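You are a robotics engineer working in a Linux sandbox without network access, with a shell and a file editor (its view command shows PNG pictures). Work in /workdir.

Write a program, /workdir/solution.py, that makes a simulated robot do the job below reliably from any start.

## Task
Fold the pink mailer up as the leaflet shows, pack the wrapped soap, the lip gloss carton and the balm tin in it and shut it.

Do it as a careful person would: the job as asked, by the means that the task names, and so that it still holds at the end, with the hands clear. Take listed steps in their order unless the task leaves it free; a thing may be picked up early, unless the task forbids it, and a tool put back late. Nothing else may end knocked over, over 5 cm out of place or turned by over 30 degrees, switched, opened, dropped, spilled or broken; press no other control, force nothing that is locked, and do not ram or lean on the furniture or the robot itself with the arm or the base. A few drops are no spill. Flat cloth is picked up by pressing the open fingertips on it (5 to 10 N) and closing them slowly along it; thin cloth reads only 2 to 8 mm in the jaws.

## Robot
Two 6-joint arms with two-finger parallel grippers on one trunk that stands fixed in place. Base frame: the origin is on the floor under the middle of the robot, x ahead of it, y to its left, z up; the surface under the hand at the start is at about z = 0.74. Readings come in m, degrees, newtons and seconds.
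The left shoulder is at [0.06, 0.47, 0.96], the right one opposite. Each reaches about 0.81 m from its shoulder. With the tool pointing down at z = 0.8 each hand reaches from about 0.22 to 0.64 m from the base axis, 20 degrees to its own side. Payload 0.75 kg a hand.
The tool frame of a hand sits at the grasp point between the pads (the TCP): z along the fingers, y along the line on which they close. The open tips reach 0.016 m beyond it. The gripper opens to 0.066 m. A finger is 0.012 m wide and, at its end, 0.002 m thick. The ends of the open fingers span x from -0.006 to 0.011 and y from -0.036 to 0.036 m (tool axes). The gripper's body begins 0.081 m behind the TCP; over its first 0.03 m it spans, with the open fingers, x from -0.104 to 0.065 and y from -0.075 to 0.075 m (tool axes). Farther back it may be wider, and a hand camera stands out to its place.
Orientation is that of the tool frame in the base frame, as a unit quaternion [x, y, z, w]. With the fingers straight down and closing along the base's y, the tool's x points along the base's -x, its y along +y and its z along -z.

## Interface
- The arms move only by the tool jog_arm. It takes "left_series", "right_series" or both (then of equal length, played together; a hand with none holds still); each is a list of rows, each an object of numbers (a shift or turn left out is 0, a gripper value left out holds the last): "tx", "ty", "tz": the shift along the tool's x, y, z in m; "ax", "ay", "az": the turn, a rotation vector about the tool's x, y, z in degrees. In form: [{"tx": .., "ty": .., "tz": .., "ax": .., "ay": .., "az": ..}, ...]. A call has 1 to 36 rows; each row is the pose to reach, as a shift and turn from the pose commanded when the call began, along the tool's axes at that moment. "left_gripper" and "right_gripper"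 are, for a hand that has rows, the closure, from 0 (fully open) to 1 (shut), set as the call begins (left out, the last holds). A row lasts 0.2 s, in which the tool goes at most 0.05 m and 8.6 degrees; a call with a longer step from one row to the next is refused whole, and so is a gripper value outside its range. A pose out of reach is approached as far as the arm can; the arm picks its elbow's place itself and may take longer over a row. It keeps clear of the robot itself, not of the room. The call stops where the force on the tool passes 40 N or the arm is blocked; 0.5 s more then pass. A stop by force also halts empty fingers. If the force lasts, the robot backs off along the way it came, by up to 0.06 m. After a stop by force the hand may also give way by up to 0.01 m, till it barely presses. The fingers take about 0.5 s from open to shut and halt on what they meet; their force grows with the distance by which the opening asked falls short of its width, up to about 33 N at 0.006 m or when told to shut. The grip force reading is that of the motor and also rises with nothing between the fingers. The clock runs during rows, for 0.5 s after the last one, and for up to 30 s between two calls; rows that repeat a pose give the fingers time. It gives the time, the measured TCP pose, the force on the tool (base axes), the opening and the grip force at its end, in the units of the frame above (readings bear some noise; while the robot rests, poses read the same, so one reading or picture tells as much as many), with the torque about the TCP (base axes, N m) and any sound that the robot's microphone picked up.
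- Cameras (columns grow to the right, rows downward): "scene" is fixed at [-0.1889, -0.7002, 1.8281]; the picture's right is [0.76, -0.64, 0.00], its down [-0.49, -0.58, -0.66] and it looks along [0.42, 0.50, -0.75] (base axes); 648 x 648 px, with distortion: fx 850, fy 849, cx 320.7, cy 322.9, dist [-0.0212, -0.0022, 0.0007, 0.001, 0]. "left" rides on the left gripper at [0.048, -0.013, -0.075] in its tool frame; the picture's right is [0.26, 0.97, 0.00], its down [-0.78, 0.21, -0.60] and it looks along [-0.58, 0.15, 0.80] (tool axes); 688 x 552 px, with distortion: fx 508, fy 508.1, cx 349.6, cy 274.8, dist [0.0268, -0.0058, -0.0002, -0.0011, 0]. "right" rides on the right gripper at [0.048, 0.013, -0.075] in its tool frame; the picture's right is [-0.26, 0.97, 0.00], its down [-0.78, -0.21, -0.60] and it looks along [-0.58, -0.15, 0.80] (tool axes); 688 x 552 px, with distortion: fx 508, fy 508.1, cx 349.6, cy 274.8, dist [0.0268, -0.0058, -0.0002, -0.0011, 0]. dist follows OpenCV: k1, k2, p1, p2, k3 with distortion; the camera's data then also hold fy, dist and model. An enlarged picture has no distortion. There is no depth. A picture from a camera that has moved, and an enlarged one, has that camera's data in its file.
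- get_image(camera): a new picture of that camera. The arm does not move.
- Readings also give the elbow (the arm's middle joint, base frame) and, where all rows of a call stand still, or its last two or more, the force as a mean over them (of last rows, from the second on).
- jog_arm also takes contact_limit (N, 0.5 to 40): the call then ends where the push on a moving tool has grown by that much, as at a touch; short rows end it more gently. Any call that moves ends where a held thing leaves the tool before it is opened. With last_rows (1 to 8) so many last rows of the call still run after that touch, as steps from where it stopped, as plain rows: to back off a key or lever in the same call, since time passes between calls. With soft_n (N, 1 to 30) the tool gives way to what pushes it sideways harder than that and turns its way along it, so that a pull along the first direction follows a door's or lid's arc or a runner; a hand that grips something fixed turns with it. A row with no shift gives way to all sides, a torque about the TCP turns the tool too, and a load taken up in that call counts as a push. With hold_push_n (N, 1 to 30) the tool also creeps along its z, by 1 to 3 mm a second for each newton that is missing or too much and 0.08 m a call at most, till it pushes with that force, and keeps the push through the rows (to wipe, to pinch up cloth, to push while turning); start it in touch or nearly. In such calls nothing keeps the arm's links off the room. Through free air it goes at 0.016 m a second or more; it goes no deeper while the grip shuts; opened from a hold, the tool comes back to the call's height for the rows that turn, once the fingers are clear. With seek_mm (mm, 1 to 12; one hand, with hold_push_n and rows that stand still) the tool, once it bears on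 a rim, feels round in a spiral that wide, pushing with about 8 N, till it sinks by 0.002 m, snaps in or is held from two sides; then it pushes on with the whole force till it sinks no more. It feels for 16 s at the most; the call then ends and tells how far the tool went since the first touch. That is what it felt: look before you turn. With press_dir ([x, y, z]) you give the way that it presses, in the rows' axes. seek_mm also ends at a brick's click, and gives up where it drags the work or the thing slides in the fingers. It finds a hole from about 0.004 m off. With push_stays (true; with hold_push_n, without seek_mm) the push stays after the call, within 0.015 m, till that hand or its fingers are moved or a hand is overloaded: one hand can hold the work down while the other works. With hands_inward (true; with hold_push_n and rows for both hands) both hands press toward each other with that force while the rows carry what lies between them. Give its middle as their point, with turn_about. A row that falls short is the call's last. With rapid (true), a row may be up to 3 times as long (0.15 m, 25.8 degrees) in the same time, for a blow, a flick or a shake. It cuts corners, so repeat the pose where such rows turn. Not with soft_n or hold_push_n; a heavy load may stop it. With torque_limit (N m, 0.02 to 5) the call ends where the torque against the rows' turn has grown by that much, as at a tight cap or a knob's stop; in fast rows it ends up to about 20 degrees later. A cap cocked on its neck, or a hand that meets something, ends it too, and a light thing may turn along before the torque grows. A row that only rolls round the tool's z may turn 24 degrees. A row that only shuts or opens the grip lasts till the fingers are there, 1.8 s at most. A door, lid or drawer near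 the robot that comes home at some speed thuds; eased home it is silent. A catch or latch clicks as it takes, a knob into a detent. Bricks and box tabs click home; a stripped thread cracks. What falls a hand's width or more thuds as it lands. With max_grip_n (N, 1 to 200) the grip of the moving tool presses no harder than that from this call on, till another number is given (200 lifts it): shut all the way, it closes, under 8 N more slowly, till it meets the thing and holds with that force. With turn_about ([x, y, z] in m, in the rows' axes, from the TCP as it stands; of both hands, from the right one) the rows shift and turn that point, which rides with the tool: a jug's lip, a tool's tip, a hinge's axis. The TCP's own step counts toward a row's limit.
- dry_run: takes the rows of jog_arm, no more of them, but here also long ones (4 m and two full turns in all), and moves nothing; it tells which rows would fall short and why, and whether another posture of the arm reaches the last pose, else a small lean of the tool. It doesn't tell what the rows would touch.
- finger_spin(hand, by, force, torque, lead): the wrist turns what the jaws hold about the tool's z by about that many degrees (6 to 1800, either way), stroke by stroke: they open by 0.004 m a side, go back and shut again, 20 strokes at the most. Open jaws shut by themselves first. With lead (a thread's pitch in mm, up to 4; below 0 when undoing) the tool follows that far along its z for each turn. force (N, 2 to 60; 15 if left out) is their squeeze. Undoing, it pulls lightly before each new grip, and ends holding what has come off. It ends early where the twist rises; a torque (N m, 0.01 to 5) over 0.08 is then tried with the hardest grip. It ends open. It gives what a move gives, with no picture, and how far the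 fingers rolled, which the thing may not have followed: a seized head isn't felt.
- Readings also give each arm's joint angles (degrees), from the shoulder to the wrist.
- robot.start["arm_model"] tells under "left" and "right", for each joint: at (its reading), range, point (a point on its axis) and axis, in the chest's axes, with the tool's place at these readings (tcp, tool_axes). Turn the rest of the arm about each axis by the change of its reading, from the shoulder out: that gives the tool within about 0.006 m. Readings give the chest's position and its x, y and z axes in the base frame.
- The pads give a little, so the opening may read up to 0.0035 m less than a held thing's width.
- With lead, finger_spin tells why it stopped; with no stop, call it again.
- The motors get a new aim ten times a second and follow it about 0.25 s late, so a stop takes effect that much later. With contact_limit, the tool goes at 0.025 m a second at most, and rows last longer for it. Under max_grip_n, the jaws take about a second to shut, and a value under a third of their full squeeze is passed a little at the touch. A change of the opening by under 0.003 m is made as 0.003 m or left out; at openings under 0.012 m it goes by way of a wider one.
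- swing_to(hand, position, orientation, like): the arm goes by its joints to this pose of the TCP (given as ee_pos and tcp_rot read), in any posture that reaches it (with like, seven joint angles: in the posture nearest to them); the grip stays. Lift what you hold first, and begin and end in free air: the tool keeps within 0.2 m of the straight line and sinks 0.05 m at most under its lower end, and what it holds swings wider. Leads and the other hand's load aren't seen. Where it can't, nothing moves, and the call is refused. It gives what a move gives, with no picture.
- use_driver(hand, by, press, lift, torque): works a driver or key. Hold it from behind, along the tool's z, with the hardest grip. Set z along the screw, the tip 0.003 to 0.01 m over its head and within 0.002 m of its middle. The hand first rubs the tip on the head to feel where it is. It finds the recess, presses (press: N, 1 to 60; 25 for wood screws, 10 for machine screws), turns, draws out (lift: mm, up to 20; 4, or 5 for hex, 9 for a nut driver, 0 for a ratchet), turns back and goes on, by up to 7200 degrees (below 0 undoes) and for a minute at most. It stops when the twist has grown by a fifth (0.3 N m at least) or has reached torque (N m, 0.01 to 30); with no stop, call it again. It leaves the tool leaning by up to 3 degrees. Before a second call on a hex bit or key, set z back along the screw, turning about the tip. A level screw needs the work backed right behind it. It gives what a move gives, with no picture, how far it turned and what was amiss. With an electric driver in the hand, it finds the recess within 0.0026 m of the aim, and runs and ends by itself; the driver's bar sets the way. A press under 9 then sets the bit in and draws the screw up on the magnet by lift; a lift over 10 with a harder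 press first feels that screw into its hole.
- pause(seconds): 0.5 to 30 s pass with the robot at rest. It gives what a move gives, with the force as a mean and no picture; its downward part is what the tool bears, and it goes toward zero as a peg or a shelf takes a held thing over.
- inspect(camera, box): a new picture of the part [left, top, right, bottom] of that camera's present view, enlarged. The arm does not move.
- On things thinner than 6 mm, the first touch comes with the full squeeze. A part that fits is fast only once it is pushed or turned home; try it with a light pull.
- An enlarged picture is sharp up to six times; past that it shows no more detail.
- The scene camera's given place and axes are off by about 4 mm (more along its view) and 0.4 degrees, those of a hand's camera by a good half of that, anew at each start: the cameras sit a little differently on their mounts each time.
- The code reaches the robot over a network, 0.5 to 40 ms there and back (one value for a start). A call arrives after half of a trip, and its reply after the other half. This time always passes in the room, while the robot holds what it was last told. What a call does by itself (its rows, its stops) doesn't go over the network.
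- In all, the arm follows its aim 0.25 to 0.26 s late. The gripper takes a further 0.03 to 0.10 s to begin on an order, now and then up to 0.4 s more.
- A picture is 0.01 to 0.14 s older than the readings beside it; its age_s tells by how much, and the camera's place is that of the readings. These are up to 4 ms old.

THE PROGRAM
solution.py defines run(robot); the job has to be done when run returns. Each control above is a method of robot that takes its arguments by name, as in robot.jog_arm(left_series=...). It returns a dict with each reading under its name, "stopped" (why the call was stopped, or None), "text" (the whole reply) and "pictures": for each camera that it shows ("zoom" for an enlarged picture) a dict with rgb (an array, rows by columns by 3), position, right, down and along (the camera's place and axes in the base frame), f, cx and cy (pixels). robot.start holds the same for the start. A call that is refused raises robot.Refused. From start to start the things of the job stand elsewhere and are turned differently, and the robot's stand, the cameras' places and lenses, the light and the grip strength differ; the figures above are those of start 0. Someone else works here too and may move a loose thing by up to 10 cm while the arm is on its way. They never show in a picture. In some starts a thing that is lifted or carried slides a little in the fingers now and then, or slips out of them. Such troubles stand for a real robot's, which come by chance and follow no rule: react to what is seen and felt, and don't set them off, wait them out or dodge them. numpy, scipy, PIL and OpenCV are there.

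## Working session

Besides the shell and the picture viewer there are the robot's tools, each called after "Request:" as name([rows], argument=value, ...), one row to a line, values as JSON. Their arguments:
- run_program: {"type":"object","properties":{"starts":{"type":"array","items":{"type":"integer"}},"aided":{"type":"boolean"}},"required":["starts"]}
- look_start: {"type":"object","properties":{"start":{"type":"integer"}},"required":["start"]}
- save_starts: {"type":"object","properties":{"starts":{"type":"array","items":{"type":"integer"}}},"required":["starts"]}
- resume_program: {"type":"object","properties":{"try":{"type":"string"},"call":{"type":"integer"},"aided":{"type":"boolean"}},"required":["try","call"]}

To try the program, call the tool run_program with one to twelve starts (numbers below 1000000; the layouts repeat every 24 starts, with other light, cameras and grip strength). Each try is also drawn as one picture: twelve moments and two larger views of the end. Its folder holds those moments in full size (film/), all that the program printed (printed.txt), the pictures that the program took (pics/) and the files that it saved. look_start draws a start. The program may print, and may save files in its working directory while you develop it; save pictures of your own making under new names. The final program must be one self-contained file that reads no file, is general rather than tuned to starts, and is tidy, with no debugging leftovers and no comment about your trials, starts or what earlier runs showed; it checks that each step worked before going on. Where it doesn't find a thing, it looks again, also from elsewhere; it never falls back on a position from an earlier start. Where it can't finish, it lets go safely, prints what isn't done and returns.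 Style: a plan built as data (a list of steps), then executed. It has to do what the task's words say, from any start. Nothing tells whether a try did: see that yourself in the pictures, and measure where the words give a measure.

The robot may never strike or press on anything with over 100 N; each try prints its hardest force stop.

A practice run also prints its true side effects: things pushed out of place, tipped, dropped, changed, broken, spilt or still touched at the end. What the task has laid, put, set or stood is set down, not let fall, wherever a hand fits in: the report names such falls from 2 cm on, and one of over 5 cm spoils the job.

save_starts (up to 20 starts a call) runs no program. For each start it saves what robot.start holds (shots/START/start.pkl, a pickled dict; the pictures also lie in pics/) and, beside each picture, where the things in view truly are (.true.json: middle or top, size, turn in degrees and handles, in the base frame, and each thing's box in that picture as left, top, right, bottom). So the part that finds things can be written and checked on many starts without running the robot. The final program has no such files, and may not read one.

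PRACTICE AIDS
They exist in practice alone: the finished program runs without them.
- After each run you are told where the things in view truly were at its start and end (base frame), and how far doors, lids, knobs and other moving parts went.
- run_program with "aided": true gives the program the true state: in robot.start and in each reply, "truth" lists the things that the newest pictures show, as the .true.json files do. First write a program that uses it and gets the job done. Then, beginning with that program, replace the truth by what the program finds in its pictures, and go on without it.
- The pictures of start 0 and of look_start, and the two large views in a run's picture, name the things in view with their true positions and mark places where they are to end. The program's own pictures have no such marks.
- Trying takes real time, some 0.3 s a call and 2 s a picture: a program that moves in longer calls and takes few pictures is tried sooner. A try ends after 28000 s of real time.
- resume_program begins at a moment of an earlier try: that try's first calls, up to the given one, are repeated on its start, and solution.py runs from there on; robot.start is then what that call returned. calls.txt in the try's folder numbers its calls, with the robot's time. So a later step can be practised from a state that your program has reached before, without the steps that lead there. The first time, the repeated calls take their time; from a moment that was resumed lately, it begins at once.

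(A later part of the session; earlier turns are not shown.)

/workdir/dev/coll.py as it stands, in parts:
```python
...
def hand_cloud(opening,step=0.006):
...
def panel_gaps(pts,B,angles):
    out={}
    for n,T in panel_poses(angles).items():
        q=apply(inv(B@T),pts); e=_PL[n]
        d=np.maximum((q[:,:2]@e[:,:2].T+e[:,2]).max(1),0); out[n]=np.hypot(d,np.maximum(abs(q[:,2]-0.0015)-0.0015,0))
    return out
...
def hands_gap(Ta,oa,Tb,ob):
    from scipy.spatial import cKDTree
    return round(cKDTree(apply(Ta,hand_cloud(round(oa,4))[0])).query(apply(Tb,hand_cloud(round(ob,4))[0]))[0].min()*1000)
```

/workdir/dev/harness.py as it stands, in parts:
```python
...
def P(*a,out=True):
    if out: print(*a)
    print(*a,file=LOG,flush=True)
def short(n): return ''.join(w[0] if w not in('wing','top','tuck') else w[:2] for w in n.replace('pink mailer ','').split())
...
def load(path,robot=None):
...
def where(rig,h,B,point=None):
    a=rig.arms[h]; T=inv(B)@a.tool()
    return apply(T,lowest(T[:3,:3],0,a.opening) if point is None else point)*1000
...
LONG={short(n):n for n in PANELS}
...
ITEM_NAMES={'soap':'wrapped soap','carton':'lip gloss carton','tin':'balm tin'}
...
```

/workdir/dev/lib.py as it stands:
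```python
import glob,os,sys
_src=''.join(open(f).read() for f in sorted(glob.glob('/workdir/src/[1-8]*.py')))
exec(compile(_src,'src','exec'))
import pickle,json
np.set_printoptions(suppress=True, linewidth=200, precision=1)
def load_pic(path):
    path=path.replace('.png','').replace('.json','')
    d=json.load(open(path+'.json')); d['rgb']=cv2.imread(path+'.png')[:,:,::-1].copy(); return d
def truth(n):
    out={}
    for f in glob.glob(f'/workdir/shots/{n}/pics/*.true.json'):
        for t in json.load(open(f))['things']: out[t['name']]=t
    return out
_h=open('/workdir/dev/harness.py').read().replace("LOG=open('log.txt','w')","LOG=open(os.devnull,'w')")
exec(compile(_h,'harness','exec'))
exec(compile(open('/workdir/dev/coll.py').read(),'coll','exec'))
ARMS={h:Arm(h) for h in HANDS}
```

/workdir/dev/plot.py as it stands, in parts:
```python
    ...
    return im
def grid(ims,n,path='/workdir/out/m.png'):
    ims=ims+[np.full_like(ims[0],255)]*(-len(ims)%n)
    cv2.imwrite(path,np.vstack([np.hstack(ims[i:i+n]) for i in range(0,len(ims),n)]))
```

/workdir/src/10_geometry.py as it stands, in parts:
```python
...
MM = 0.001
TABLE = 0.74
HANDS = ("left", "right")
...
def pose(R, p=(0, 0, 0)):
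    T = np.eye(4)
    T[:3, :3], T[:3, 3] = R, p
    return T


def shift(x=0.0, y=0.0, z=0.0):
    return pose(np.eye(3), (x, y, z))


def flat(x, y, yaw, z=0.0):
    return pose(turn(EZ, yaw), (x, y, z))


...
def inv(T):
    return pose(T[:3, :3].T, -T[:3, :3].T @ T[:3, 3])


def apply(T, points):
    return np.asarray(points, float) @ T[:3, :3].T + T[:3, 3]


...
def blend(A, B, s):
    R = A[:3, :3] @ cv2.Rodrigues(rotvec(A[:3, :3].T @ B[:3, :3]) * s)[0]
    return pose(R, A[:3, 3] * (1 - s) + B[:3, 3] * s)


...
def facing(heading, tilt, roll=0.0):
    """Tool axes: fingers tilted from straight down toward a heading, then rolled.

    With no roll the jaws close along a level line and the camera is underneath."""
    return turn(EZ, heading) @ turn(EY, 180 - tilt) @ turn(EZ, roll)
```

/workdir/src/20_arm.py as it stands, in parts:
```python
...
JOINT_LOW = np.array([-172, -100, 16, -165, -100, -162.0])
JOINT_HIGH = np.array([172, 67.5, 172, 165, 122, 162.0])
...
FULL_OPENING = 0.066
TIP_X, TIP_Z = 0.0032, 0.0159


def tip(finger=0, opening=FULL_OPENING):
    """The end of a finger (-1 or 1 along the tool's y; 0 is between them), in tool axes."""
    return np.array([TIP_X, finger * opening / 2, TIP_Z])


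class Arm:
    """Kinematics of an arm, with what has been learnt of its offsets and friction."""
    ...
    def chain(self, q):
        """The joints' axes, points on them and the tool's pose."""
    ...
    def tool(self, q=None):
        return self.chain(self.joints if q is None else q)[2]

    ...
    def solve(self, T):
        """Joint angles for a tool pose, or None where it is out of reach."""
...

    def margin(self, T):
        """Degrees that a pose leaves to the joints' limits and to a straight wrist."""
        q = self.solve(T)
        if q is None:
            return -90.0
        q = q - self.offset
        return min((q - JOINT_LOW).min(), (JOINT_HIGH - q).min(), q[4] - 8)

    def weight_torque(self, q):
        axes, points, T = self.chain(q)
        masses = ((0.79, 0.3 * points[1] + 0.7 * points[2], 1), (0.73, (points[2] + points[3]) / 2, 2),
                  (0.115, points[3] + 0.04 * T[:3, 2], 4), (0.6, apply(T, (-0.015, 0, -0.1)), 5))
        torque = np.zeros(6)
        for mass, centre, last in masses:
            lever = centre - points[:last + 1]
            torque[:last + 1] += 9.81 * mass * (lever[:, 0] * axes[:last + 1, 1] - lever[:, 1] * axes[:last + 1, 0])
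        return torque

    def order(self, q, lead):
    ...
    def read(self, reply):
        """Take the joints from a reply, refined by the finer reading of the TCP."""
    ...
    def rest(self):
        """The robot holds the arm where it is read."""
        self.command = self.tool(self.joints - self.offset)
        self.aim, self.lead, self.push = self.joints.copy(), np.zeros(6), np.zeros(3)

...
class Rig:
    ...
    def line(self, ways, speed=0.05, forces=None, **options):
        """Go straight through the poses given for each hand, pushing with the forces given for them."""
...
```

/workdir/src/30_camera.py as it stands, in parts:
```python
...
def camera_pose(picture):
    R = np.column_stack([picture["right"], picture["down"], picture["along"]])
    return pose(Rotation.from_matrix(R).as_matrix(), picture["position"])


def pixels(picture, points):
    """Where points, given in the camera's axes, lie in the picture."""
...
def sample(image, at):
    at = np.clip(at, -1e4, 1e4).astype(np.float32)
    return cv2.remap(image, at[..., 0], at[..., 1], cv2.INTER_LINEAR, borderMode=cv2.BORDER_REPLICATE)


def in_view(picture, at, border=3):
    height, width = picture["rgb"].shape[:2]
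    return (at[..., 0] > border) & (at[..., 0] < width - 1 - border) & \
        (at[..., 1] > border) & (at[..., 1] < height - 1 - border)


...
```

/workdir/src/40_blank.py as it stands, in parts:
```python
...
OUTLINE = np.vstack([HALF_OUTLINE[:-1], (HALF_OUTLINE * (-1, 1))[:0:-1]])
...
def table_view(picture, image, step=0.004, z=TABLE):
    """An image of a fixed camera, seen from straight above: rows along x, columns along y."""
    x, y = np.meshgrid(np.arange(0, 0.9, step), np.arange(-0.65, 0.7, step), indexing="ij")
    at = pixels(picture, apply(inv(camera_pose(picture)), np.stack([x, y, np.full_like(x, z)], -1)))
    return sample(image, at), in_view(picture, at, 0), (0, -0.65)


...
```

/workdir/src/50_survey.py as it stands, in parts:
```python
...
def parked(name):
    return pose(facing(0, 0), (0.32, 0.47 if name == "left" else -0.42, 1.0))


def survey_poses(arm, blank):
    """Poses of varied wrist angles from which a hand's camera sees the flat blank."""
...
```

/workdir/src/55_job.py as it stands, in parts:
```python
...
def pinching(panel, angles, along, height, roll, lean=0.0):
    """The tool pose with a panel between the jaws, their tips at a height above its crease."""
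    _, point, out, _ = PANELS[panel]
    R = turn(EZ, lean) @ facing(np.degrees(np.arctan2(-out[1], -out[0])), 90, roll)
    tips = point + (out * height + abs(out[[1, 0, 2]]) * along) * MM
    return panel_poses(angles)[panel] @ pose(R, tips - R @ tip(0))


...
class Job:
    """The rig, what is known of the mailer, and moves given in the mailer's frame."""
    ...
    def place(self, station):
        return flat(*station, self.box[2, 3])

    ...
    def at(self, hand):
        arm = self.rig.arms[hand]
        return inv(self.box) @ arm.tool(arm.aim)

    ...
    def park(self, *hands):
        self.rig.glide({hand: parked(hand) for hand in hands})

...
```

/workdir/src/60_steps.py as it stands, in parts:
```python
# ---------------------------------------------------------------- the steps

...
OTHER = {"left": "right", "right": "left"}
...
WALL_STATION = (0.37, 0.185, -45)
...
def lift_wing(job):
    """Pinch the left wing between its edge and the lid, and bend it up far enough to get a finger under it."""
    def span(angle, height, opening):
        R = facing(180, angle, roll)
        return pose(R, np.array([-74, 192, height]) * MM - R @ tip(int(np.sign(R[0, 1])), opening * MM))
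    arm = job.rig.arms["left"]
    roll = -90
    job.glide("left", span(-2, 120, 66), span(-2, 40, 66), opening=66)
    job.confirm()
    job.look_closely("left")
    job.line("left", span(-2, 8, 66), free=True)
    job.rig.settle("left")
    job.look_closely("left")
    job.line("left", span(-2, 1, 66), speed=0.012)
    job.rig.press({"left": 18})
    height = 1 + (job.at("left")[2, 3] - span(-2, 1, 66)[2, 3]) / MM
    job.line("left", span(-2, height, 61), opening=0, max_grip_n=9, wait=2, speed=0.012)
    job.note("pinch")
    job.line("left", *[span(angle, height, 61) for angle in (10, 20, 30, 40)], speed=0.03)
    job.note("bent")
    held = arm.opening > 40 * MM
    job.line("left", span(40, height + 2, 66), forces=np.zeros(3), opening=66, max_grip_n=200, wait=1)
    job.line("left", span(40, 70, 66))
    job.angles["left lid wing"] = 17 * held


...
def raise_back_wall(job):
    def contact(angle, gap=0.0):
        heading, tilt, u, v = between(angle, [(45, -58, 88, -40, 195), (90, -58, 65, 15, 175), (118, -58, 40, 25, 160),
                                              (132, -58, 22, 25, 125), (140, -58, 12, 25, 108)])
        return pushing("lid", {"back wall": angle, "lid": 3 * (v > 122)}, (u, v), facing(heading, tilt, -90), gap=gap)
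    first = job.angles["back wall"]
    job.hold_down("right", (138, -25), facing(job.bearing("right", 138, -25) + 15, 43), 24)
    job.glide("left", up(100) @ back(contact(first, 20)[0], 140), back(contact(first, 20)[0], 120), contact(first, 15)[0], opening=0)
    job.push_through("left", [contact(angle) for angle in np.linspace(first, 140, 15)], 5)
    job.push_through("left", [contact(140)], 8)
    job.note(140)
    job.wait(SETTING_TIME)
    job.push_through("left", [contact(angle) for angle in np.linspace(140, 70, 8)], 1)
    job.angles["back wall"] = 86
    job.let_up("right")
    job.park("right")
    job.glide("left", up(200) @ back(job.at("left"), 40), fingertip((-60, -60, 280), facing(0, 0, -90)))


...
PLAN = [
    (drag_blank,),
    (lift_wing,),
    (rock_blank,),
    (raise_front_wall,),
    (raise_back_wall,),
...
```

View /workdir/start0/pics/000_scene.png

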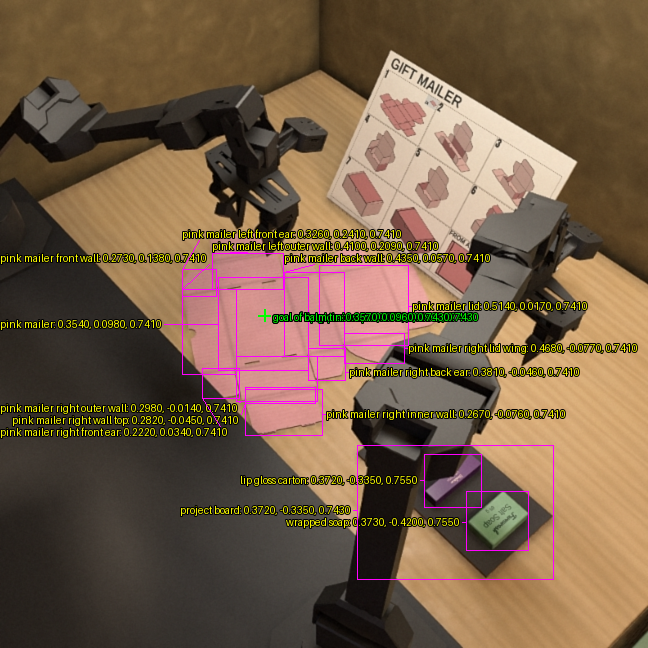

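```bash
cd /workdir; cat > /tmp/a.py <<'E'
exec(open('/workdir/dev/lib.py').read())
for n in range(24):
    t=truth(n); m=t['pink mailer']
    o={k:v for k,v in t.items() if not k.startswith('pink') and k not in ITEM_NAMES.values() and not k.startswith('goal')}
    print(n,m['centre'][:2],m['yaw'],{k:(v.get('centre',v.get('top'))[:2],v.get('yaw')) for k,v in o.items()})
print(json.dumps(truth(12),indent=None)[:1500])
E
python3 /tmp/a.py
```

```text
0 [0.354, 0.098] -117.0 {'project board': ([0.372, -0.335], -180.0)}
1 [0.353, 0.077] -77.0 {'project board': ([0.434, -0.311], -4.0)}
2 [0.41, 0.28] -64.0 {'project board': ([0.531, -0.157], -133.0)}
3 [0.409, 0.287] -56.0 {'project board': ([0.465, -0.171], 170.0)}
4 [0.365, 0.237] -61.0 {'project board': ([0.366, -0.218], -158.0)}
5 [0.3, 0.141] -105.0 {'project board': ([0.358, -0.277], 17.0)}
6 [0.371, 0.141] -87.0 {'project board': ([0.515, -0.168], 86.0)}
7 [0.384, 0.16] -77.0 {'project board': ([0.487, -0.234], 28.0)}
8 [0.32, 0.16] -73.0 {'project board': ([0.396, -0.169], 88.0)}
9 [0.357, 0.155] -78.0 {'project board': ([0.381, -0.32], 53.0)}
10 [0.323, 0.198] -59.0 {'project board': ([0.395, -0.28], 111.0)}
11 [0.411, 0.129] -59.0 {'project board': ([0.459, -0.263], 81.0)}
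12 [0.287, 0.268] -61.0 {'project board': ([0.34, -0.178], -158.0)}
13 [0.29, 0.147] -63.0 {'project board': ([0.403, -0.315], -161.0)}
14 [0.355, 0.141] -57.0 {'project board': ([0.442, -0.21], -169.0)}
15 [0.423, 0.23] -83.0 {}
16 [0.413, 0.206] -87.0 {'project board': ([0.488, -0.226], 61.0)}
17 [0.31, 0.118] -72.0 {}
18 [0.364, 0.239] -71.0 {'project board': ([0.391, -0.171], 10.0)}
19 [0.379, 0.194] -74.0 {}
20 [0.36, 0.107] -114.0 {'project board': ([0.478, -0.263], -174.0)}
21 [0.281, 0.2] -64.0 {'project board': ([0.408, -0.158], 92.0)}
22 [0.311, 0.23] -59.0 {'project board': ([0.381, -0.212], 79.0)}
23 [0.301, 0.061] -92.0 {'project board': ([0.419, -0.244], 99.0)}
{"pink mailer": {"name": "pink mailer", "centre": [0.287, 0.268, 0.741], "size": [0.186, 0.118, 0.003], "yaw": -61.0, "tilt": 0, "foot_top_z": [0.74, 0.743]}, "wrapped soap": {"name": "wrapped soap", "centre": [0.372, -0.256, 0.755], "size": [0.075, 0.048, 0.018], "yaw": -158.0, "tilt": 0, "foot_top_z": [0.746, 0.764]}, "pink mailer inside": {"name": "pink mailer inside", "top": [0.29, 0.27, 0.743], "size": [0.142, 0.091], "yaw": -61.0}, "lip gloss carton": {"name": "lip gloss carton", "centre": [0.34, -0.178, 0.755], "size": [0.095, 0.022, 0.018], "yaw": -158.0, "tilt": 0, "foot_top_z": [0.746, 0.764]}, "balm tin": {"name": "balm tin", "centre": [0.31, -0.103, 0.754], "size": [0.048, 0.048, 0.017], "yaw": -158.0, "tilt": 0, "foot_top_z": [0.746, 0.763]}, "project board": {"name": "project board", "centre": [0.34, -0.178, 0.743], "size": [0.14, 0.26, 0.006], "yaw": -158.0, "tilt": 0, "foot_top_z": [0.74, 0.746]}, "pink mailer right outer wall": {"name": "pink mailer right outer wall", "centre": [0.348, 0.159, 0.741], "moves": "turns", "axis": [-0.87, -0.49, 0.0], "pivot": [0.333, 0.187, 0.741], "now":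 -0.0, "shut_open": [90.0, 0.0], "box": [216, -5, 289, 12]}, "pink mailer right back ear": {"name": "pink mailer right back ear", "centre": [0.421, 0.211, 0.741], "handles": [[0.428, 0.191, 0.741]], "moves": "turns", "axis": [-0.87, -0.49, 0.0], "pivot": [0.41, 0.235, 0.741], "now": 0.0, "shut_open": [90.0, 0.0], "box": [242, -5, 344, 89]}, "pink mailer right wall top": {"name": 
```

```bash
cd /workdir; cat > /tmp/a.py <<'E'
exec(open('/workdir/dev/lib.py').read())
tiles=[]
for n in (0,12,21,22,23,13,8,17):
    p=load_pic(f'/workdir/shots/{n}/pics/000_scene.png')
    v,sh,c=table_view(p,p['rgb'],0.003)
    v=v.copy()
    def px(P): return np.round(np.c_[(P[:,1]+0.65)/0.003,P[:,0]/0.003]).astype(np.int32)
    cv2.polylines(v,[px(apply(flat(*WALL_STATION),np.insert(OUTLINE,2,0,1)))],True,(0,0,255))
    for x in (0.2,0.4,0.6): cv2.line(v,(0,int(x/0.003)),(450,int(x/0.003)),(0,255,0))
    for y in (0,0.2,0.4,0.6): cv2.line(v,(int((y+.65)/0.003),0),(int((y+.65)/0.003),300),(0,255,0))
    v=v[::-1,::-1].copy(); cv2.putText(v,str(n),(5,20),0,0.7,(255,255,0),2); tiles.append(v)
im=np.vstack([np.hstack(tiles[i:i+3]+[tiles[0]*0]*(3-len(tiles[i:i+3]))) for i in (0,3,6)])
cv2.imwrite('/workdir/out/m.png',im[:,:,::-1])
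E
python3 /tmp/a.py
```

```text
(no output)
```

View /workdir/out/m.png

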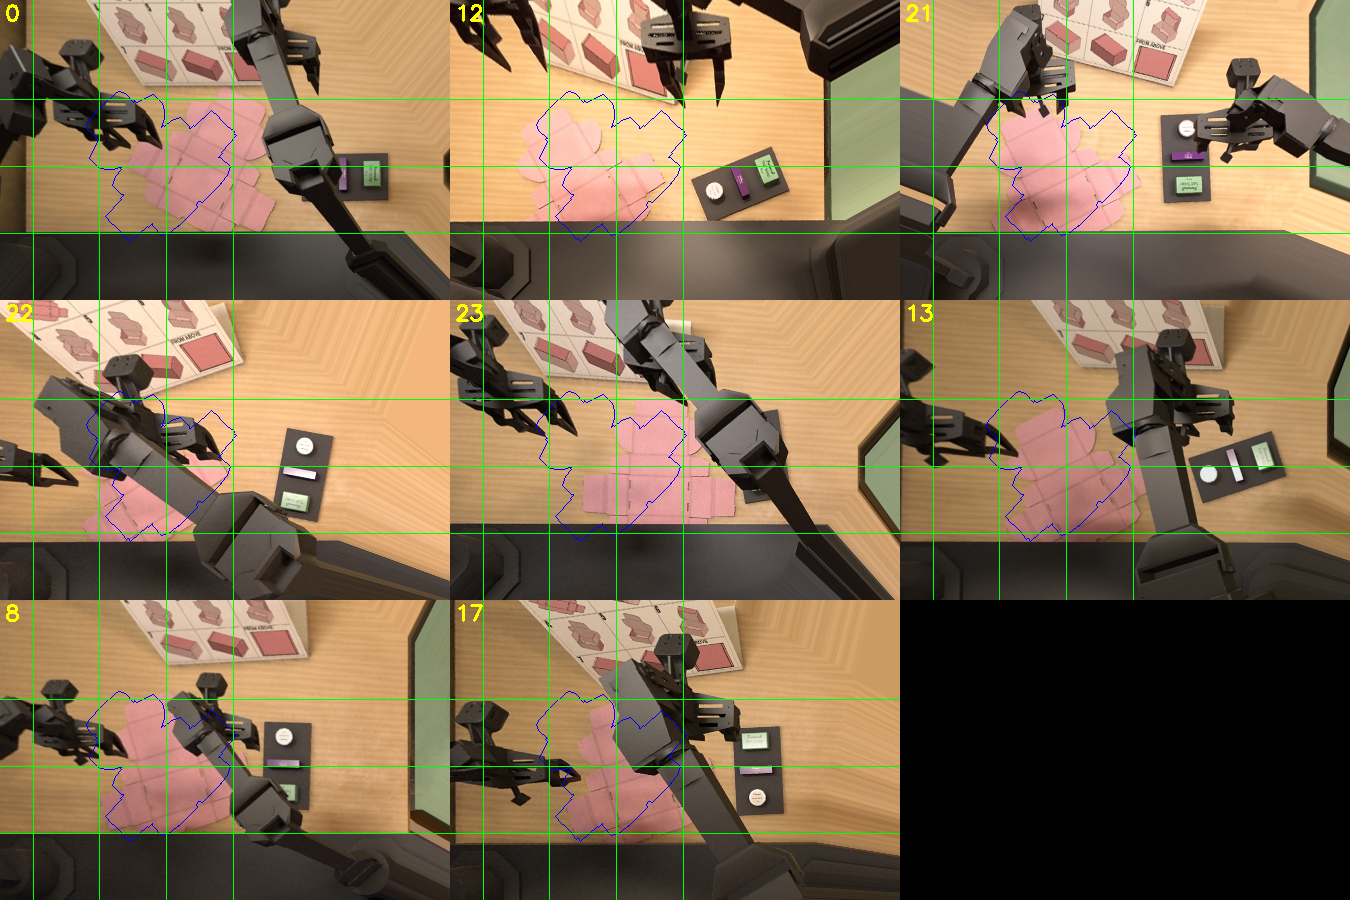

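```bash
cd /workdir; grep -h 'STOP\|NOTE' runs/051_start12/log.txt | head -5 | cut -c1-400; grep -h 'STOP' runs/051_start0/log.txt | head; 
python3 - <<'E'
import re
s=open('/workdir/src/20_arm.py').read()
s=s.replace('''    def margin(self, T):
        """Degrees that a pose leaves to the joints' limits and to a straight wrist."""
        q = self.solve(T)
        if q is None:
            return -90.0
        q = q - self.offset
        return min((q - JOINT_LOW).min(), (JOINT_HIGH - q).min(), q[4] - 8)
''','''    def margin(self, T):
        """Degrees that a pose leaves to the joints' limits and to a straight wrist."""
        q = self.solve(T)
        if q is None:
            return -90.0
        q = q - self.offset
        return min((q - JOINT_LOW).min(), (JOINT_HIGH - q).min(), q[4] - 8)

    def room(self, T):
        """The least gap that a pose leaves to the robot's stand and to the bounds of the work place."""
        q = self.solve(T)
        if q is None:
            return -1.0
        hand, (elbow, wrist) = apply(T, HAND_CORNERS), self.chain(q)[1][2:4]
        x, y, z = np.vstack([hand, wrist + 0.035 * np.vstack([np.eye(3), -np.eye(3)])]).T
        return min(hand[4:, 2].min() - TABLE, np.maximum(x - STAND_X, z - STAND_Z).min(), SIDE_BOUND - max(abs(y).max(), abs(elbow[1]) + 0.06),
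                   (FAR_BOUND + 0.25 * (z - TABLE) - x).min(), np.hypot(x - self.shoulder[0], y - self.shoulder[1]).min() - 0.09)
''')
s=s.replace('''TIP_X, TIP_Z = 0.0032, 0.0159
''','''TIP_X, TIP_Z = 0.0032, 0.0159
HAND_CORNERS = np.array([(x, side * y, z) for x, y, z in (
    (-2, 36, 16), (8, 36, 16), (-25, 60, -45), (24, 60, -45), (-20, 77, -80), (22, 77, -80), (65, 30, -68), (65, 30, -105),
    (-105, 22, -83), (-105, 22, -120)) for side in (-1, 1)]) * MM
STAND_X, STAND_Z, SIDE_BOUND, FAR_BOUND = 0.18, 0.83, 0.595, 0.59
''')
open('/workdir/src/20_arm.py','w').write(s)
E
cat > dev/dry.py <<'E'
exec(open('/workdir/dev/lib.py').read())
import traceback
class DryRig(Rig):
    clicks=0
    def __init__(s):
        s.robot=None; s.arms={h:Arm(h) for h in HANDS}; s.rows=0; s.quiet=False; s.stat={}
        for a in s.arms.values(): a.aim=a.joints=a.solve(parked(a.name)); a.command=a.tool()
    def play(s,tracks,jaws=None,pushes=None,wait=0,free=False,**o):
        job=s.job
        fr=[f for f in traceback.extract_stack() if f.filename=='src' and f.name not in('line','glide','jaws','push_through','move','<listcomp>')]
        for h,v in (jaws or {}).items(): s.arms[h].opening=max(v,0.003) if v<0.003 else v
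        n=max([len(r) for r in tracks.values()]+[1]); s.rows+=n+wait+3
        def st(k,v): s.stat[k]=min(s.stat.get(k,9e9),v)
        for h,rows in tracks.items():
            a=s.arms[h]; other=s.arms[OTHER[h]]; worst={}; m=(99,); hg=999
            for i,q in list(enumerate(rows))[::-1][::2]:
                T=a.tool(q); c,names=hand_cloud(round(a.opening,3)); w=apply(T,c); far=c[:,2]<TIP_Z-0.045
                if not s.quiet:
                  for pn,d in panel_gaps(w,job.box,job.angles).items():
                    d=np.where(far|free,d,1); k=d.argmin()
                    if d[k]<0.006: worst[names[k]+'/'+short(pn)]=min(worst.get(names[k]+'/'+short(pn),(9,)),(d[k],i))
                el=a.chain(q)[1][2]
                for nm,d in (('table',np.where(far,w[:,2]-TABLE,1)),('stand',np.maximum(w[:,0]-0.18,w[:,2]-0.83)),('leaflet',np.maximum(0.59+(w[:,2]-TABLE)*0.25-w[:,0],w[:,2]-1.05)),('board',np.maximum(w[:,1]+0.017,w[:,2]-0.765) if fr[-1].name!='pack' else w[:,0]+9),
                             ('wall',0.595-np.maximum(w[:,1],el[1]+0.06)),('base',np.hypot(w[:,0]-0.06,w[:,1]-a.shoulder[1])-0.09)):
                    k=d.argmin(); st(nm,d[k]*1000)
                    if d[k]<0.008: worst[names[k]+'/'+nm]=min(worst.get(names[k]+'/'+nm,(9,)),(d[k],i))
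                mm=np.r_[q-JOINT_LOW,JOINT_HIGH-q,q[4]-8]; m=min(m,(mm.min(),int(mm.argmin())%6+1 if mm.argmin()<12 else 'S',i)); st('margin',mm.min()); st('j2',q[1]); st('-j3',-q[2])
                if not s.quiet: hg=min(hg,hands_gap(T,a.opening,other.tool(tracks[other.name][min(i,len(tracks[other.name])-1)] if other.name in tracks else other.aim),other.opening))
            jump=abs(np.diff(np.vstack([a.aim]+list(rows)),axis=0)).max(); st('-jump',-jump)
            if not s.quiet and (worst or m[0]<12 or hg<25 or jump>14):
                print(f"  {'>'.join(f.name for f in fr[-2:])}:{fr[-1].lineno-BASE} {h[0]} n{len(rows)} {'free' if free else ''}",f'margin {m[0]:.0f}(j{m[1]}@{m[2]})' if m[0]<12 else '',f'hands {hg}' if hg<25 else '',f'jump {jump:.0f}' if jump>14 else '',' '.join(f'{k}={v[0]*1000:.0f}@{v[1]}' for k,v in worst.items()))
            a.aim=a.joints=rows[-1]
        return True
    def press(s,f): return True
    def settle(s,*a,**k): pass
BASE=_src[:_src.index('# ---------------------------------------------------------------- the steps')].count('\n')
Job.wait=lambda s,t:None
Job.look_closely=lambda *a,**k:0
save=lambda *a:0
def dry(box,angles,first,last=99,at={},quiet=False,plan=None):
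    rig=DryRig(); rig.quiet=quiet; job=Job(rig); rig.job=job; job.box=box; job.angles.update({LONG[k]:v for k,v in angles.items()})
    for h,T in at.items(): rig.arms[h].aim=rig.arms[h].joints=rig.arms[h].solve(box@T)
    for k,(f,*args) in list(enumerate(plan or PLAN))[first:last]:
        if not quiet: print(k,f.__name__,*[a for a in args if isinstance(a,str)])
        rig.stat={}
        try:
            f(job,*args); job.park(*HANDS)
        except Trouble as e: print('   TROUBLE',e,traceback.extract_tb(e.__traceback__)[1].lineno-BASE)
        if quiet: print(f'{k:2d} {f.__name__:17s}',' '.join(f'{a}={b:.0f}' for a,b in rig.stat.items()))
    if not quiet: print('seconds',rig.rows*0.2)
    return job
E
cat > /tmp/t.py <<'E'
exec(open('/workdir/dev/dry.py').read())
t=truth(9); Job.find=lambda j,i:(*t[ITEM_NAMES[i]]['centre'][:2],t[ITEM_NAMES[i]]['yaw'])
dry(flat(*WALL_STATION,TABLE),{},1,99,quiet=True)
for st in ((0.335,0.185,-45),(0.335,0.16,-45),(0.35,0.17,-38)):
    print(st); dry(flat(*st,TABLE),{},1,5,quiet=True)
E
python3 /tmp/t.py
```

```text
NOTE 6 ["left hand out of reach, approached as far as the arm can: row 10 (row 10: the arm would meet the robot's body; short by 0.004 m and 1.0 degrees)"]
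NOTE 9 ["left hand out of reach, approached as far as the arm can: row 2 (row 2: the arm would meet the robot's body; short by 0.005 m and 1.0 degrees)"]
NOTE 12 ["left hand out of reach, approached as far as the arm can: row 6 (row 6: the arm would meet the robot's body; short by 0.005 m and 1.0 degrees)"]
NOTE 80 ["left hand out of reach, approached as far as the arm can: row 3 (row 3: the arm would meet the robot's body; short by 0.012 m and 0.0 degrees)"]
NOTE 96 ['left hand out of reach, approached as far as the arm can: row 25 (row 25: joint 5 at its end (1 is at the shoulder); short by 0.004 m and 1.0 degrees)']
STOP 5 stopped in row 15 (left hand): the arm was blocked (upper arm on something outside); the c
STOP 9 stopped in row 4 (left hand): the arm was blocked (upper arm on something outside); the co
 1 lift_wing         table=25 stand=141 leaflet=58 board=219 wall=48 base=105 margin=18 j2=-17 -j3=-120 -jump=-7
 2 rock_blank        table=3 stand=74 leaflet=100 board=20 wall=-68 base=105 margin=7 j2=-17 -j3=-145 -jump=-24
 3 raise_front_wall  table=16 stand=49 leaflet=87 board=36 wall=48 base=105 margin=16 j2=-17 -j3=-120 -jump=-12
 4 raise_back_wall   table=5 stand=149 leaflet=-22 board=-4 wall=-93 base=105 margin=3 j2=-17 -j3=-120 -jump=-13
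 5 turn_mailer       table=66 stand=65 leaflet=73 board=79 wall=48 base=105 margin=16 j2=-17 -j3=-120 -jump=-9
 6 fold_ears         table=15 stand=59 leaflet=-0 board=15 wall=-43 base=89 margin=11 j2=-17 -j3=-141 -jump=-5
 7 turn_mailer       table=66 stand=35 leaflet=70 board=112 wall=48 base=105 margin=16 j2=-17 -j3=-130 -jump=-10
 8 fold_ears         table=15 stand=29 leaflet=24 board=15 wall=-46 base=60 margin=13 j2=-17 -j3=-139 -jump=-7
 9 straighten_lid    table=31 stand=116 leaflet=56 board=15 wall=-1 base=105 margin=13 j2=-17 -j3=-120 -jump=-9
10 roll_side         table=30 stand=51 leaflet=135 board=5 wall=48 base=104 margin=14 j2=-17 -j3=-137 -jump=-11
11 roll_side         table=30 stand=49 leaflet=150 board=40 wall=35 base=105 margin=7 j2=-17 -j3=-133 -jump=-24
12 fold_wing         table=65 stand=54 leaflet=20 board=59 wall=48 base=105 margin=13 j2=-17 -j3=-128 -jump=-7
13 fold_wing         table=65 stand=51 leaflet=2 board=60 wall=48 base=105 margin=11 j2=-17 -j3=-120 -jump=-9
14 turn_mailer       table=70 stand=37 leaflet=167 board=37 wall=48 base=105 margin=21 j2=-17 -j3=-120 -jump=-7
15 pack              table=44 stand=55 leaflet=179 board=119 wall=48 base=105 margin=13 j2=-17 -j3=-131 -jump=-5
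16 pack              table=45 stand=67 leaflet=161 board=119 wall=48 base=105 margin=13 j2=-17 -j3=-124 -jump=-6
17 pack              table=42 stand=73 leaflet=112 board=119 wall=48 base=105 margin=13 j2=-17 -j3=-126 -jump=-7
18 crease_tuck       table=82 stand=18 leaflet=215 board=83 wall=48 base=105 margin=14 j2=-17 -j3=-120 -jump=-11
19 shut_lid          table=106 stand=65 leaflet=106 board=45 wall=48 base=105 margin=16 j2=-17 -j3=-120 -jump=-6
(0.335, 0.185, -45)
 1 lift_wing         table=25 stand=120 leaflet=93 board=219 wall=48 base=105 margin=22 j2=-17 -j3=-124 -jump=-7
 2 rock_blank        table=3 stand=39 leaflet=135 board=19 wall=-68 base=76 margin=6 j2=-17 -j3=-152 -jump=-24
 3 raise_front_wall  table=16 stand=24 leaflet=122 board=36 wall=48 base=105 margin=15 j2=-17 -j3=-120 -jump=-13
 4 raise_back_wall   table=5 stand=126 leaflet=13 board=-4 wall=-93 base=105 margin=6 j2=-17 -j3=-120 -jump=-14
(0.335, 0.16, -45)
 1 lift_wing         table=25 stand=120 leaflet=93 board=219 wall=48 base=105 margin=21 j2=-17 -j3=-123 -jump=-7
 2 rock_blank        table=3 stand=39 leaflet=135 board=7 wall=-43 base=74 margin=4 j2=-17 -j3=-153 -jump=-27
 3 raise_front_wall  table=16 stand=24 leaflet=122 board=36 wall=48 base=105 margin=10 j2=-17 -j3=-120 -jump=-12
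 4 raise_back_wall   table=5 stand=126 leaflet=11 board=-4 wall=-72 base=105 margin=6 j2=-17 -j3=-120 -jump=-14
(0.35, 0.17, -38)
 1 lift_wing         table=25 stand=116 leaflet=92 board=219 wall=48 base=105 margin=21 j2=-17 -j3=-126 -jump=-7
 2 rock_blank        table=3 stand=23 leaflet=150 board=13 wall=-53 base=46 margin=6 j2=-17 -j3=-158 -jump=-31
 3 raise_front_wall  table=16 stand=46 leaflet=102 board=36 wall=48 base=105 margin=7 j2=-17 -j3=-120 -jump=-13
 4 raise_back_wall   table=5 stand=139 leaflet=43 board=-4 wall=-92 base=105 margin=9 j2=-17 -j3=-120 -jump=-14
```

```bash
cd /workdir; cat > /tmp/t.py <<'E'
exec(open('/workdir/dev/dry.py').read())
dry(flat(*WALL_STATION,TABLE),{},2,10)
E
python3 /tmp/t.py | grep 'wall=\|leaflet\|^[0-9]\|jump'; cat > /tmp/a.py <<'E'
exec(open('/workdir/dev/lib.py').read())
tiles=[]
for n in range(24):
    p=load_pic(f'/workdir/shots/{n}/pics/000_scene.png')
    x,y=np.meshgrid(np.arange(0.9,0.1,-0.004),np.arange(0.9,0.45,-0.004),indexing='ij')
    at=pixels(p,apply(inv(camera_pose(p)),np.stack([x,y,np.full_like(x,TABLE)],-1))); v=sample(p['rgb'],at)*in_view(p,at,0)[...,None].astype(np.uint8)
    for yy in (0.6,0.7): cv2.line(v,(int((0.9-yy)/0.004),0),(int((0.9-yy)/0.004),300),(0,255,0))
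    cv2.putText(v,str(n),(5,20),0,0.6,(255,255,0),2); v[:,-2:]=255; tiles.append(v)
im=np.vstack([np.hstack(tiles[i:i+12]) for i in (0,12)])
cv2.imwrite('/workdir/out/m.png',im[:,:,::-1])
E
python3 /tmp/a.py
```

```text
2 rock_blank
  rock_blank:77 l n6 free    f-1/wall=3@5
  rock_blank:82 l n16    jump 19 
  rock_blank:84 l n10    jump 24 
  rock_blank:88 l n8     rail/table=3@7 f-1/wall=-20@7
  rock_blank:90 l n13     motor/wall=-68@12
  park:-3 l n16 free    motor/wall=-43@1
3 raise_front_wall
4 raise_back_wall
  raise_back_wall:119 l n32 free margin 3(j2@25)   rail/table=5@31 block/leaflet=-22@25 f-1/wall=-7@27 motor/wall=-93@21
5 turn_mailer
6 fold_ears right
  fold_ears:169 l n22 free    f-1/wall=-23@21 motor/wall=-43@9
  fold_ears:170 l n3     f-1/wall=-12@0
  fold_ears:176 l n4     motor/wall=6@3
  fold_ears:169 l n12 free    block/leaflet=-0@11 motor/wall=-36@7
  fold_ears:170 l n3     block/leaflet=0@0
7 turn_mailer
8 fold_ears left
  fold_ears:169 l n30 free    motor/wall=-32@21 block/wall=7@13
  fold_ears:169 l n11 free    f-1/wall=-23@10 motor/wall=-46@4
  fold_ears:170 l n3     f-1/wall=-12@0
  fold_ears:176 l n4     motor/wall=8@3
9 straighten_lid
  straighten_lid:187 l n22 free    motor/wall=-0@17
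  straighten_lid:195 l n3     motor/wall=-1@2
  park:-3 l n21 free    motor/wall=5@0
```

View /workdir/out/m.png

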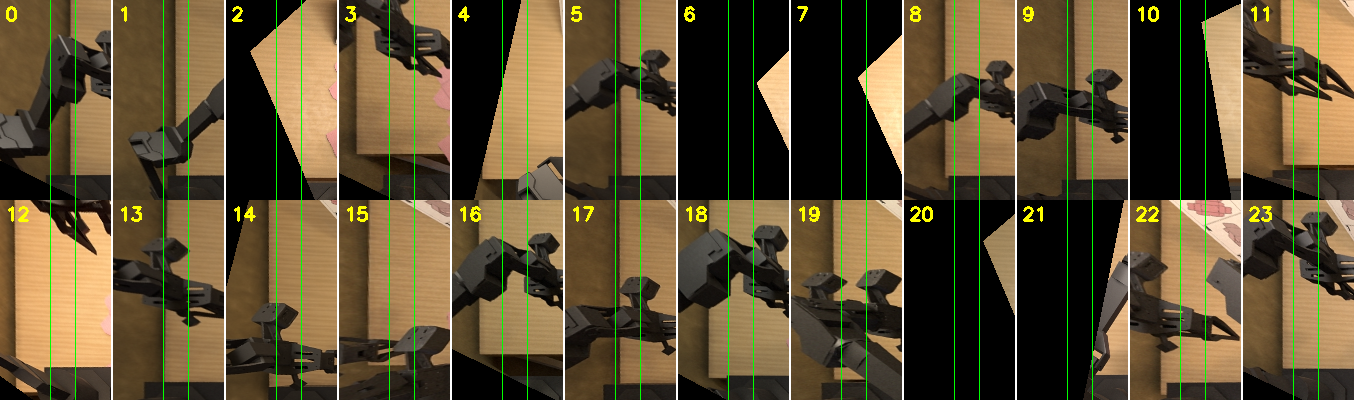

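```bash
cd /workdir; ls runs/051_start0 | head -30; sed -n 1,14p runs/051_start0/calls.txt | cut -c1-260; cat > /tmp/a.py <<'E'
exec(open('/workdir/dev/lib.py').read())
m=truth(0)['pink mailer']; B=flat(*m['centre'][:2],m['yaw'],TABLE)
a=Arm('left'); st=pickle.load(open('/workdir/shots/0/start.pkl','rb')); a.read(st); a.rest(); a.camera=inv(a.command)@camera_pose(st['pictures']['left'])
for T in survey_poses(a,B):
    q=a.solve(T); print(q,a.chain(q)[1][2]*1000,T[:3,3]*1000,a.room(T))
E
python3 /tmp/a.py; ls runs/051_start0/pics | head; cat runs/051_start0/pics/006_left.json 2>/dev/null | head -30
```

```text
calls.txt
ck_0.pkl
ck_1.pkl
ck_2.pkl
ck_3.pkl
ck_4.pkl
film
film.png
log.txt
look_0.pkl
look_1.pkl
look_2.pkl
look_3.pkl
look_4.pkl
pics
printed.txt
solution.py
1 0.8 s swing_to
2 1.5 s swing_to
3 6.9 s jog_arm
4 6.9 s get_image
5 10.6 s jog_arm
6 11.4 s swing_to
7 12.1 s swing_to
8 12.1 s get_image
9 13.4 s jog_arm
10 14.1 s swing_to
11 14.8 s swing_to
12 14.9 s get_image
13 19.7 s jog_arm
14 19.7 s get_image
[ 67.3 -48.2 161.5 -38.   54.7   0.5] [ -10.9  639.7 1204.4] [209.2 373.4 922. ] -0.10472357805117083
[102.3 -31.4 145.5 -22.   64.7  61.2] [  82.6  573.2 1247.1] [ 88.1 281.9 937. ] -0.0382495797672846
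[43.9 28.  94.9 -0.5 52.1 14.6] [ 199.6  335.9 1196.9] [394.6 150.3 834.8] 0.13633642049560984
[ 36.   10.9 131.9  55.8  22.   -8.2] [ 153.5  402.2 1243.3] [327.2 199.7 831.2] 0.07172716258626421
[ 58.2  12.6 113.2 -23.8  21.9 144.8] [ 125.1  364.9 1239.8] [337.2  80.  900.8] 0.08004666857390291
000_left.json
000_left.png
000_right.json
000_right.png
000_scene.json
000_scene.png
005_scene.json
005_scene.png
010_left.json
010_left.png
```

```bash
cd /workdir; sed -i 's/SIDE_BOUND, FAR_BOUND = 0.18, 0.83, 0.595, 0.59/SIDE_BOUND, FAR_BOUND = 0.18, 0.83, 0.65, 0.59/' src/20_arm.py; sed -i "s/0.595-np.maximum/0.65-np.maximum/" dev/dry.py
cat > /tmp/a.py <<'E'
exec(open('/workdir/dev/lib.py').read())
arm=ARMS['left']
H={'left lid wing':(136,192),'left back ear':(145,86),'left front ear':(145,-86)}
def poses(flap,roll,lean=0):
    edge,v=H[flap]
    def span(angle,height,opening):
        R=facing(180,angle,roll); return pose(R,np.array([62-edge,v,height])*MM-R@tip(int(np.sign(R[0,1])),opening*MM))
    return [span(-2,60,66),span(-2,0,66),span(35,0,61),span(35,50,61)]
def spat(flap,lean,ang=38):
    edge,v=H[flap]
    g=pinching(flap,{flap:ang},v,30,-90,lean)
    return [shift(-0.036,0,0.04)@g,shift(-0.036,0,-0.015)@g,g]
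def sc(B,Ts,far):
    global FAR_BOUND; FAR_BOUND=far
    return min(min(arm.margin(B@T) for T in Ts),min(arm.room(B@T) for T in Ts)*1000+8)
for n in range(24):
    m=truth(n)['pink mailer']; B=flat(*m['centre'][:2],m['yaw'],TABLE); G=flat(np.clip(B[0,3]+0.03,0.34,0.37),0.185,-45,TABLE)
    far=max(0.59,B[0,3]+0.275); s=''
    for f in H:
        s+=f" | {f[5:]}: pinch {max(sc(B,poses(f,r),far) for r in (90,-90)):4.0f} spat"
        for lean in (-25,0,25): s+=f" {sc(B,spat(f,lean),far):3.0f}/{min(sc(blend(B,G,x),spat(f,lean)[2:],far) for x in (0.25,.5,.75,1)):3.0f}"
    print(f"{n:2d} {m['yaw']:4.0f}",s)
E
python3 /tmp/a.py
```

```text
 0 -117  | lid wing: pinch -992 spat -992/-992 -992/-32 -39/ -9 | back ear: pinch    8 spat -992/  7   3/ 17  -6/ -4 | front ear: pinch   26 spat  -8/-23   3/-44  -6/-62
 1  -77  | lid wing: pinch -992 spat  -8/  7   3/ 18  -6/ -9 | back ear: pinch   12 spat  -8/  7   3/ 17  -6/-14 | front ear: pinch    4 spat  -8/-23 -22/-44 -49/-62
 2  -64  | lid wing: pinch   10 spat -47/ -2 -23/ 18  -6/ -9 | back ear: pinch   25 spat  -8/  7   3/ 17  -6/-13 | front ear: pinch   12 spat  -8/-23 -11/-44 -56/-62
 3  -56  | lid wing: pinch   14 spat -68/-17 -31/ 18  -6/ -9 | back ear: pinch   25 spat -16/  7   3/ 17  -6/ -9 | front ear: pinch   12 spat  -8/-23 -26/-44 -55/-62
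 4  -61  | lid wing: pinch   17 spat -10/  7   3/ 18  -6/ -9 | back ear: pinch   22 spat  -8/  7   3/ 17  -6/-11 | front ear: pinch    7 spat -21/-23 -49/-44 -66/-62
 5 -105  | lid wing: pinch   -2 spat -992/-47 -42/  4  -6/-10 | back ear: pinch   21 spat  -8/  7   3/ 11  -6/-12 | front ear: pinch    4 spat  -8/-43   3/-64  -8/-74
 6  -87  | lid wing: pinch -992 spat -44/  0   3/ 18  -6/ -9 | back ear: pinch   15 spat  -8/  7   3/ 17  -6/-14 | front ear: pinch   19 spat  -8/-23   3/-44  -6/-62
 7  -77  | lid wing: pinch   -1 spat  -8/  7   3/ 18  -6/ -9 | back ear: pinch   18 spat  -8/  7   3/ 17  -6/-10 | front ear: pinch   18 spat  -8/-23   3/-44 -29/-62
 8  -73  | lid wing: pinch   15 spat  -8/  7   3/ 18  -6/-10 | back ear: pinch   24 spat  -8/  7   3/ 13  -6/-14 | front ear: pinch   -6 spat -27/-33 -49/-64 -70/-74
 9  -78  | lid wing: pinch    5 spat  -8/  7   3/ 18  -6/ -9 | back ear: pinch   20 spat  -8/  7   3/ 17  -6/-10 | front ear: pinch    9 spat  -8/-23 -14/-44 -49/-62
10  -59  | lid wing: pinch   23 spat  -8/  7   3/ 18  -6/ -9 | back ear: pinch   18 spat  -8/  7   3/ 13 -12/-15 | front ear: pinch  -24 spat -43/-30 -79/-63 -89/-74
11  -59  | lid wing: pinch   -0 spat  -8/  7   3/ 18  -6/ -9 | back ear: pinch   14 spat  -8/  7   3/ 17 -14/-10 | front ear: pinch   21 spat  -8/-23 -24/-44 -47/-62
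12  -61  | lid wing: pinch   24 spat -41/  3 -12/ 18  -6/-10 | back ear: pinch   13 spat  -8/  7  -8/ 11 -39/-25 | front ear: pinch  -38 spat -72/-53 -992/-70 -96/-81
13  -63  | lid wing: pinch   22 spat  -8/  7   3/ 18  -6/-10 | back ear: pinch   19 spat  -8/  7   3/ 11 -13/ -4 | front ear: pinch  -32 spat -61/-47 -84/-65 -96/-79
14  -57  | lid wing: pinch   15 spat  -8/  7   3/ 18  -6/ -9 | back ear: pinch   23 spat  -8/  7   3/ 17 -12/ -3 | front ear: pinch   -4 spat -38/-23 -54/-44 -79/-62
15  -83  | lid wing: pinch  -10 spat -992/  2   3/ 18  -6/ -9 | back ear: pinch   17 spat  -8/  7   3/ 17  -6/-10 | front ear: pinch   18 spat  -8/-23   3/-44  -6/-62
16  -87  | lid wing: pinch -992 spat -992/  1   3/ 18  -6/ -9 | back ear: pinch   16 spat  -8/  7   3/ 17  -6/-10 | front ear: pinch   19 spat  -8/-23   3/-44  -6/-62
17  -72  | lid wing: pinch   13 spat  -8/  7   3/ 18  -6/-10 | back ear: pinch   23 spat  -8/  7   3/ 11  -6/-13 | front ear: pinch  -19 spat -38/-43 -49/-64 -79/-74
18  -71  | lid wing: pinch   14 spat  -8/  7   3/ 18  -6/ -9 | back ear: pinch   26 spat  -8/  7   3/ 17  -6/-12 | front ear: pinch    4 spat  -8/-23 -26/-44 -77/-62
19  -74  | lid wing: pinch    7 spat  -8/  7   3/ 18  -6/ -9 | back ear: pinch   21 spat  -8/  7   3/ 17  -6/-11 | front ear: pinch   15 spat  -8/-23  -8/-44 -43/-62
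20 -114  | lid wing: pinch -992 spat -992/-992 -992/-25 -33/ -9 | back ear: pinch    9 spat -992/  7   3/ 17  -6/ -4 | front ear: pinch   25 spat  -8/-23   3/-44  -6/-62
21  -64  | lid wing: pinch   25 spat  -8/  7   3/ 18  -6/-10 | back ear: pinch   15 spat  -8/  7   3/ 11 -32/-11 | front ear: pinch  -39 spat -67/-51 -992/-70 -96/-81
22  -59  | lid wing: pinch   26 spat  -8/  7   3/ 18  -6/-10 | back ear: pinch   16 spat  -8/  7   3/ 11 -22/-10 | front ear: pinch  -24 spat -55/-42 -992/-64 -89/-74
23  -92  | lid wing: pinch -992 spat -49/-12   1/ 18  -6/-10 | back ear: pinch   13 spat  -8/  7   3/ 11  -6/ -9 | front ear: pinch    4 spat  -8/-43 -12/-64 -49/-74
```

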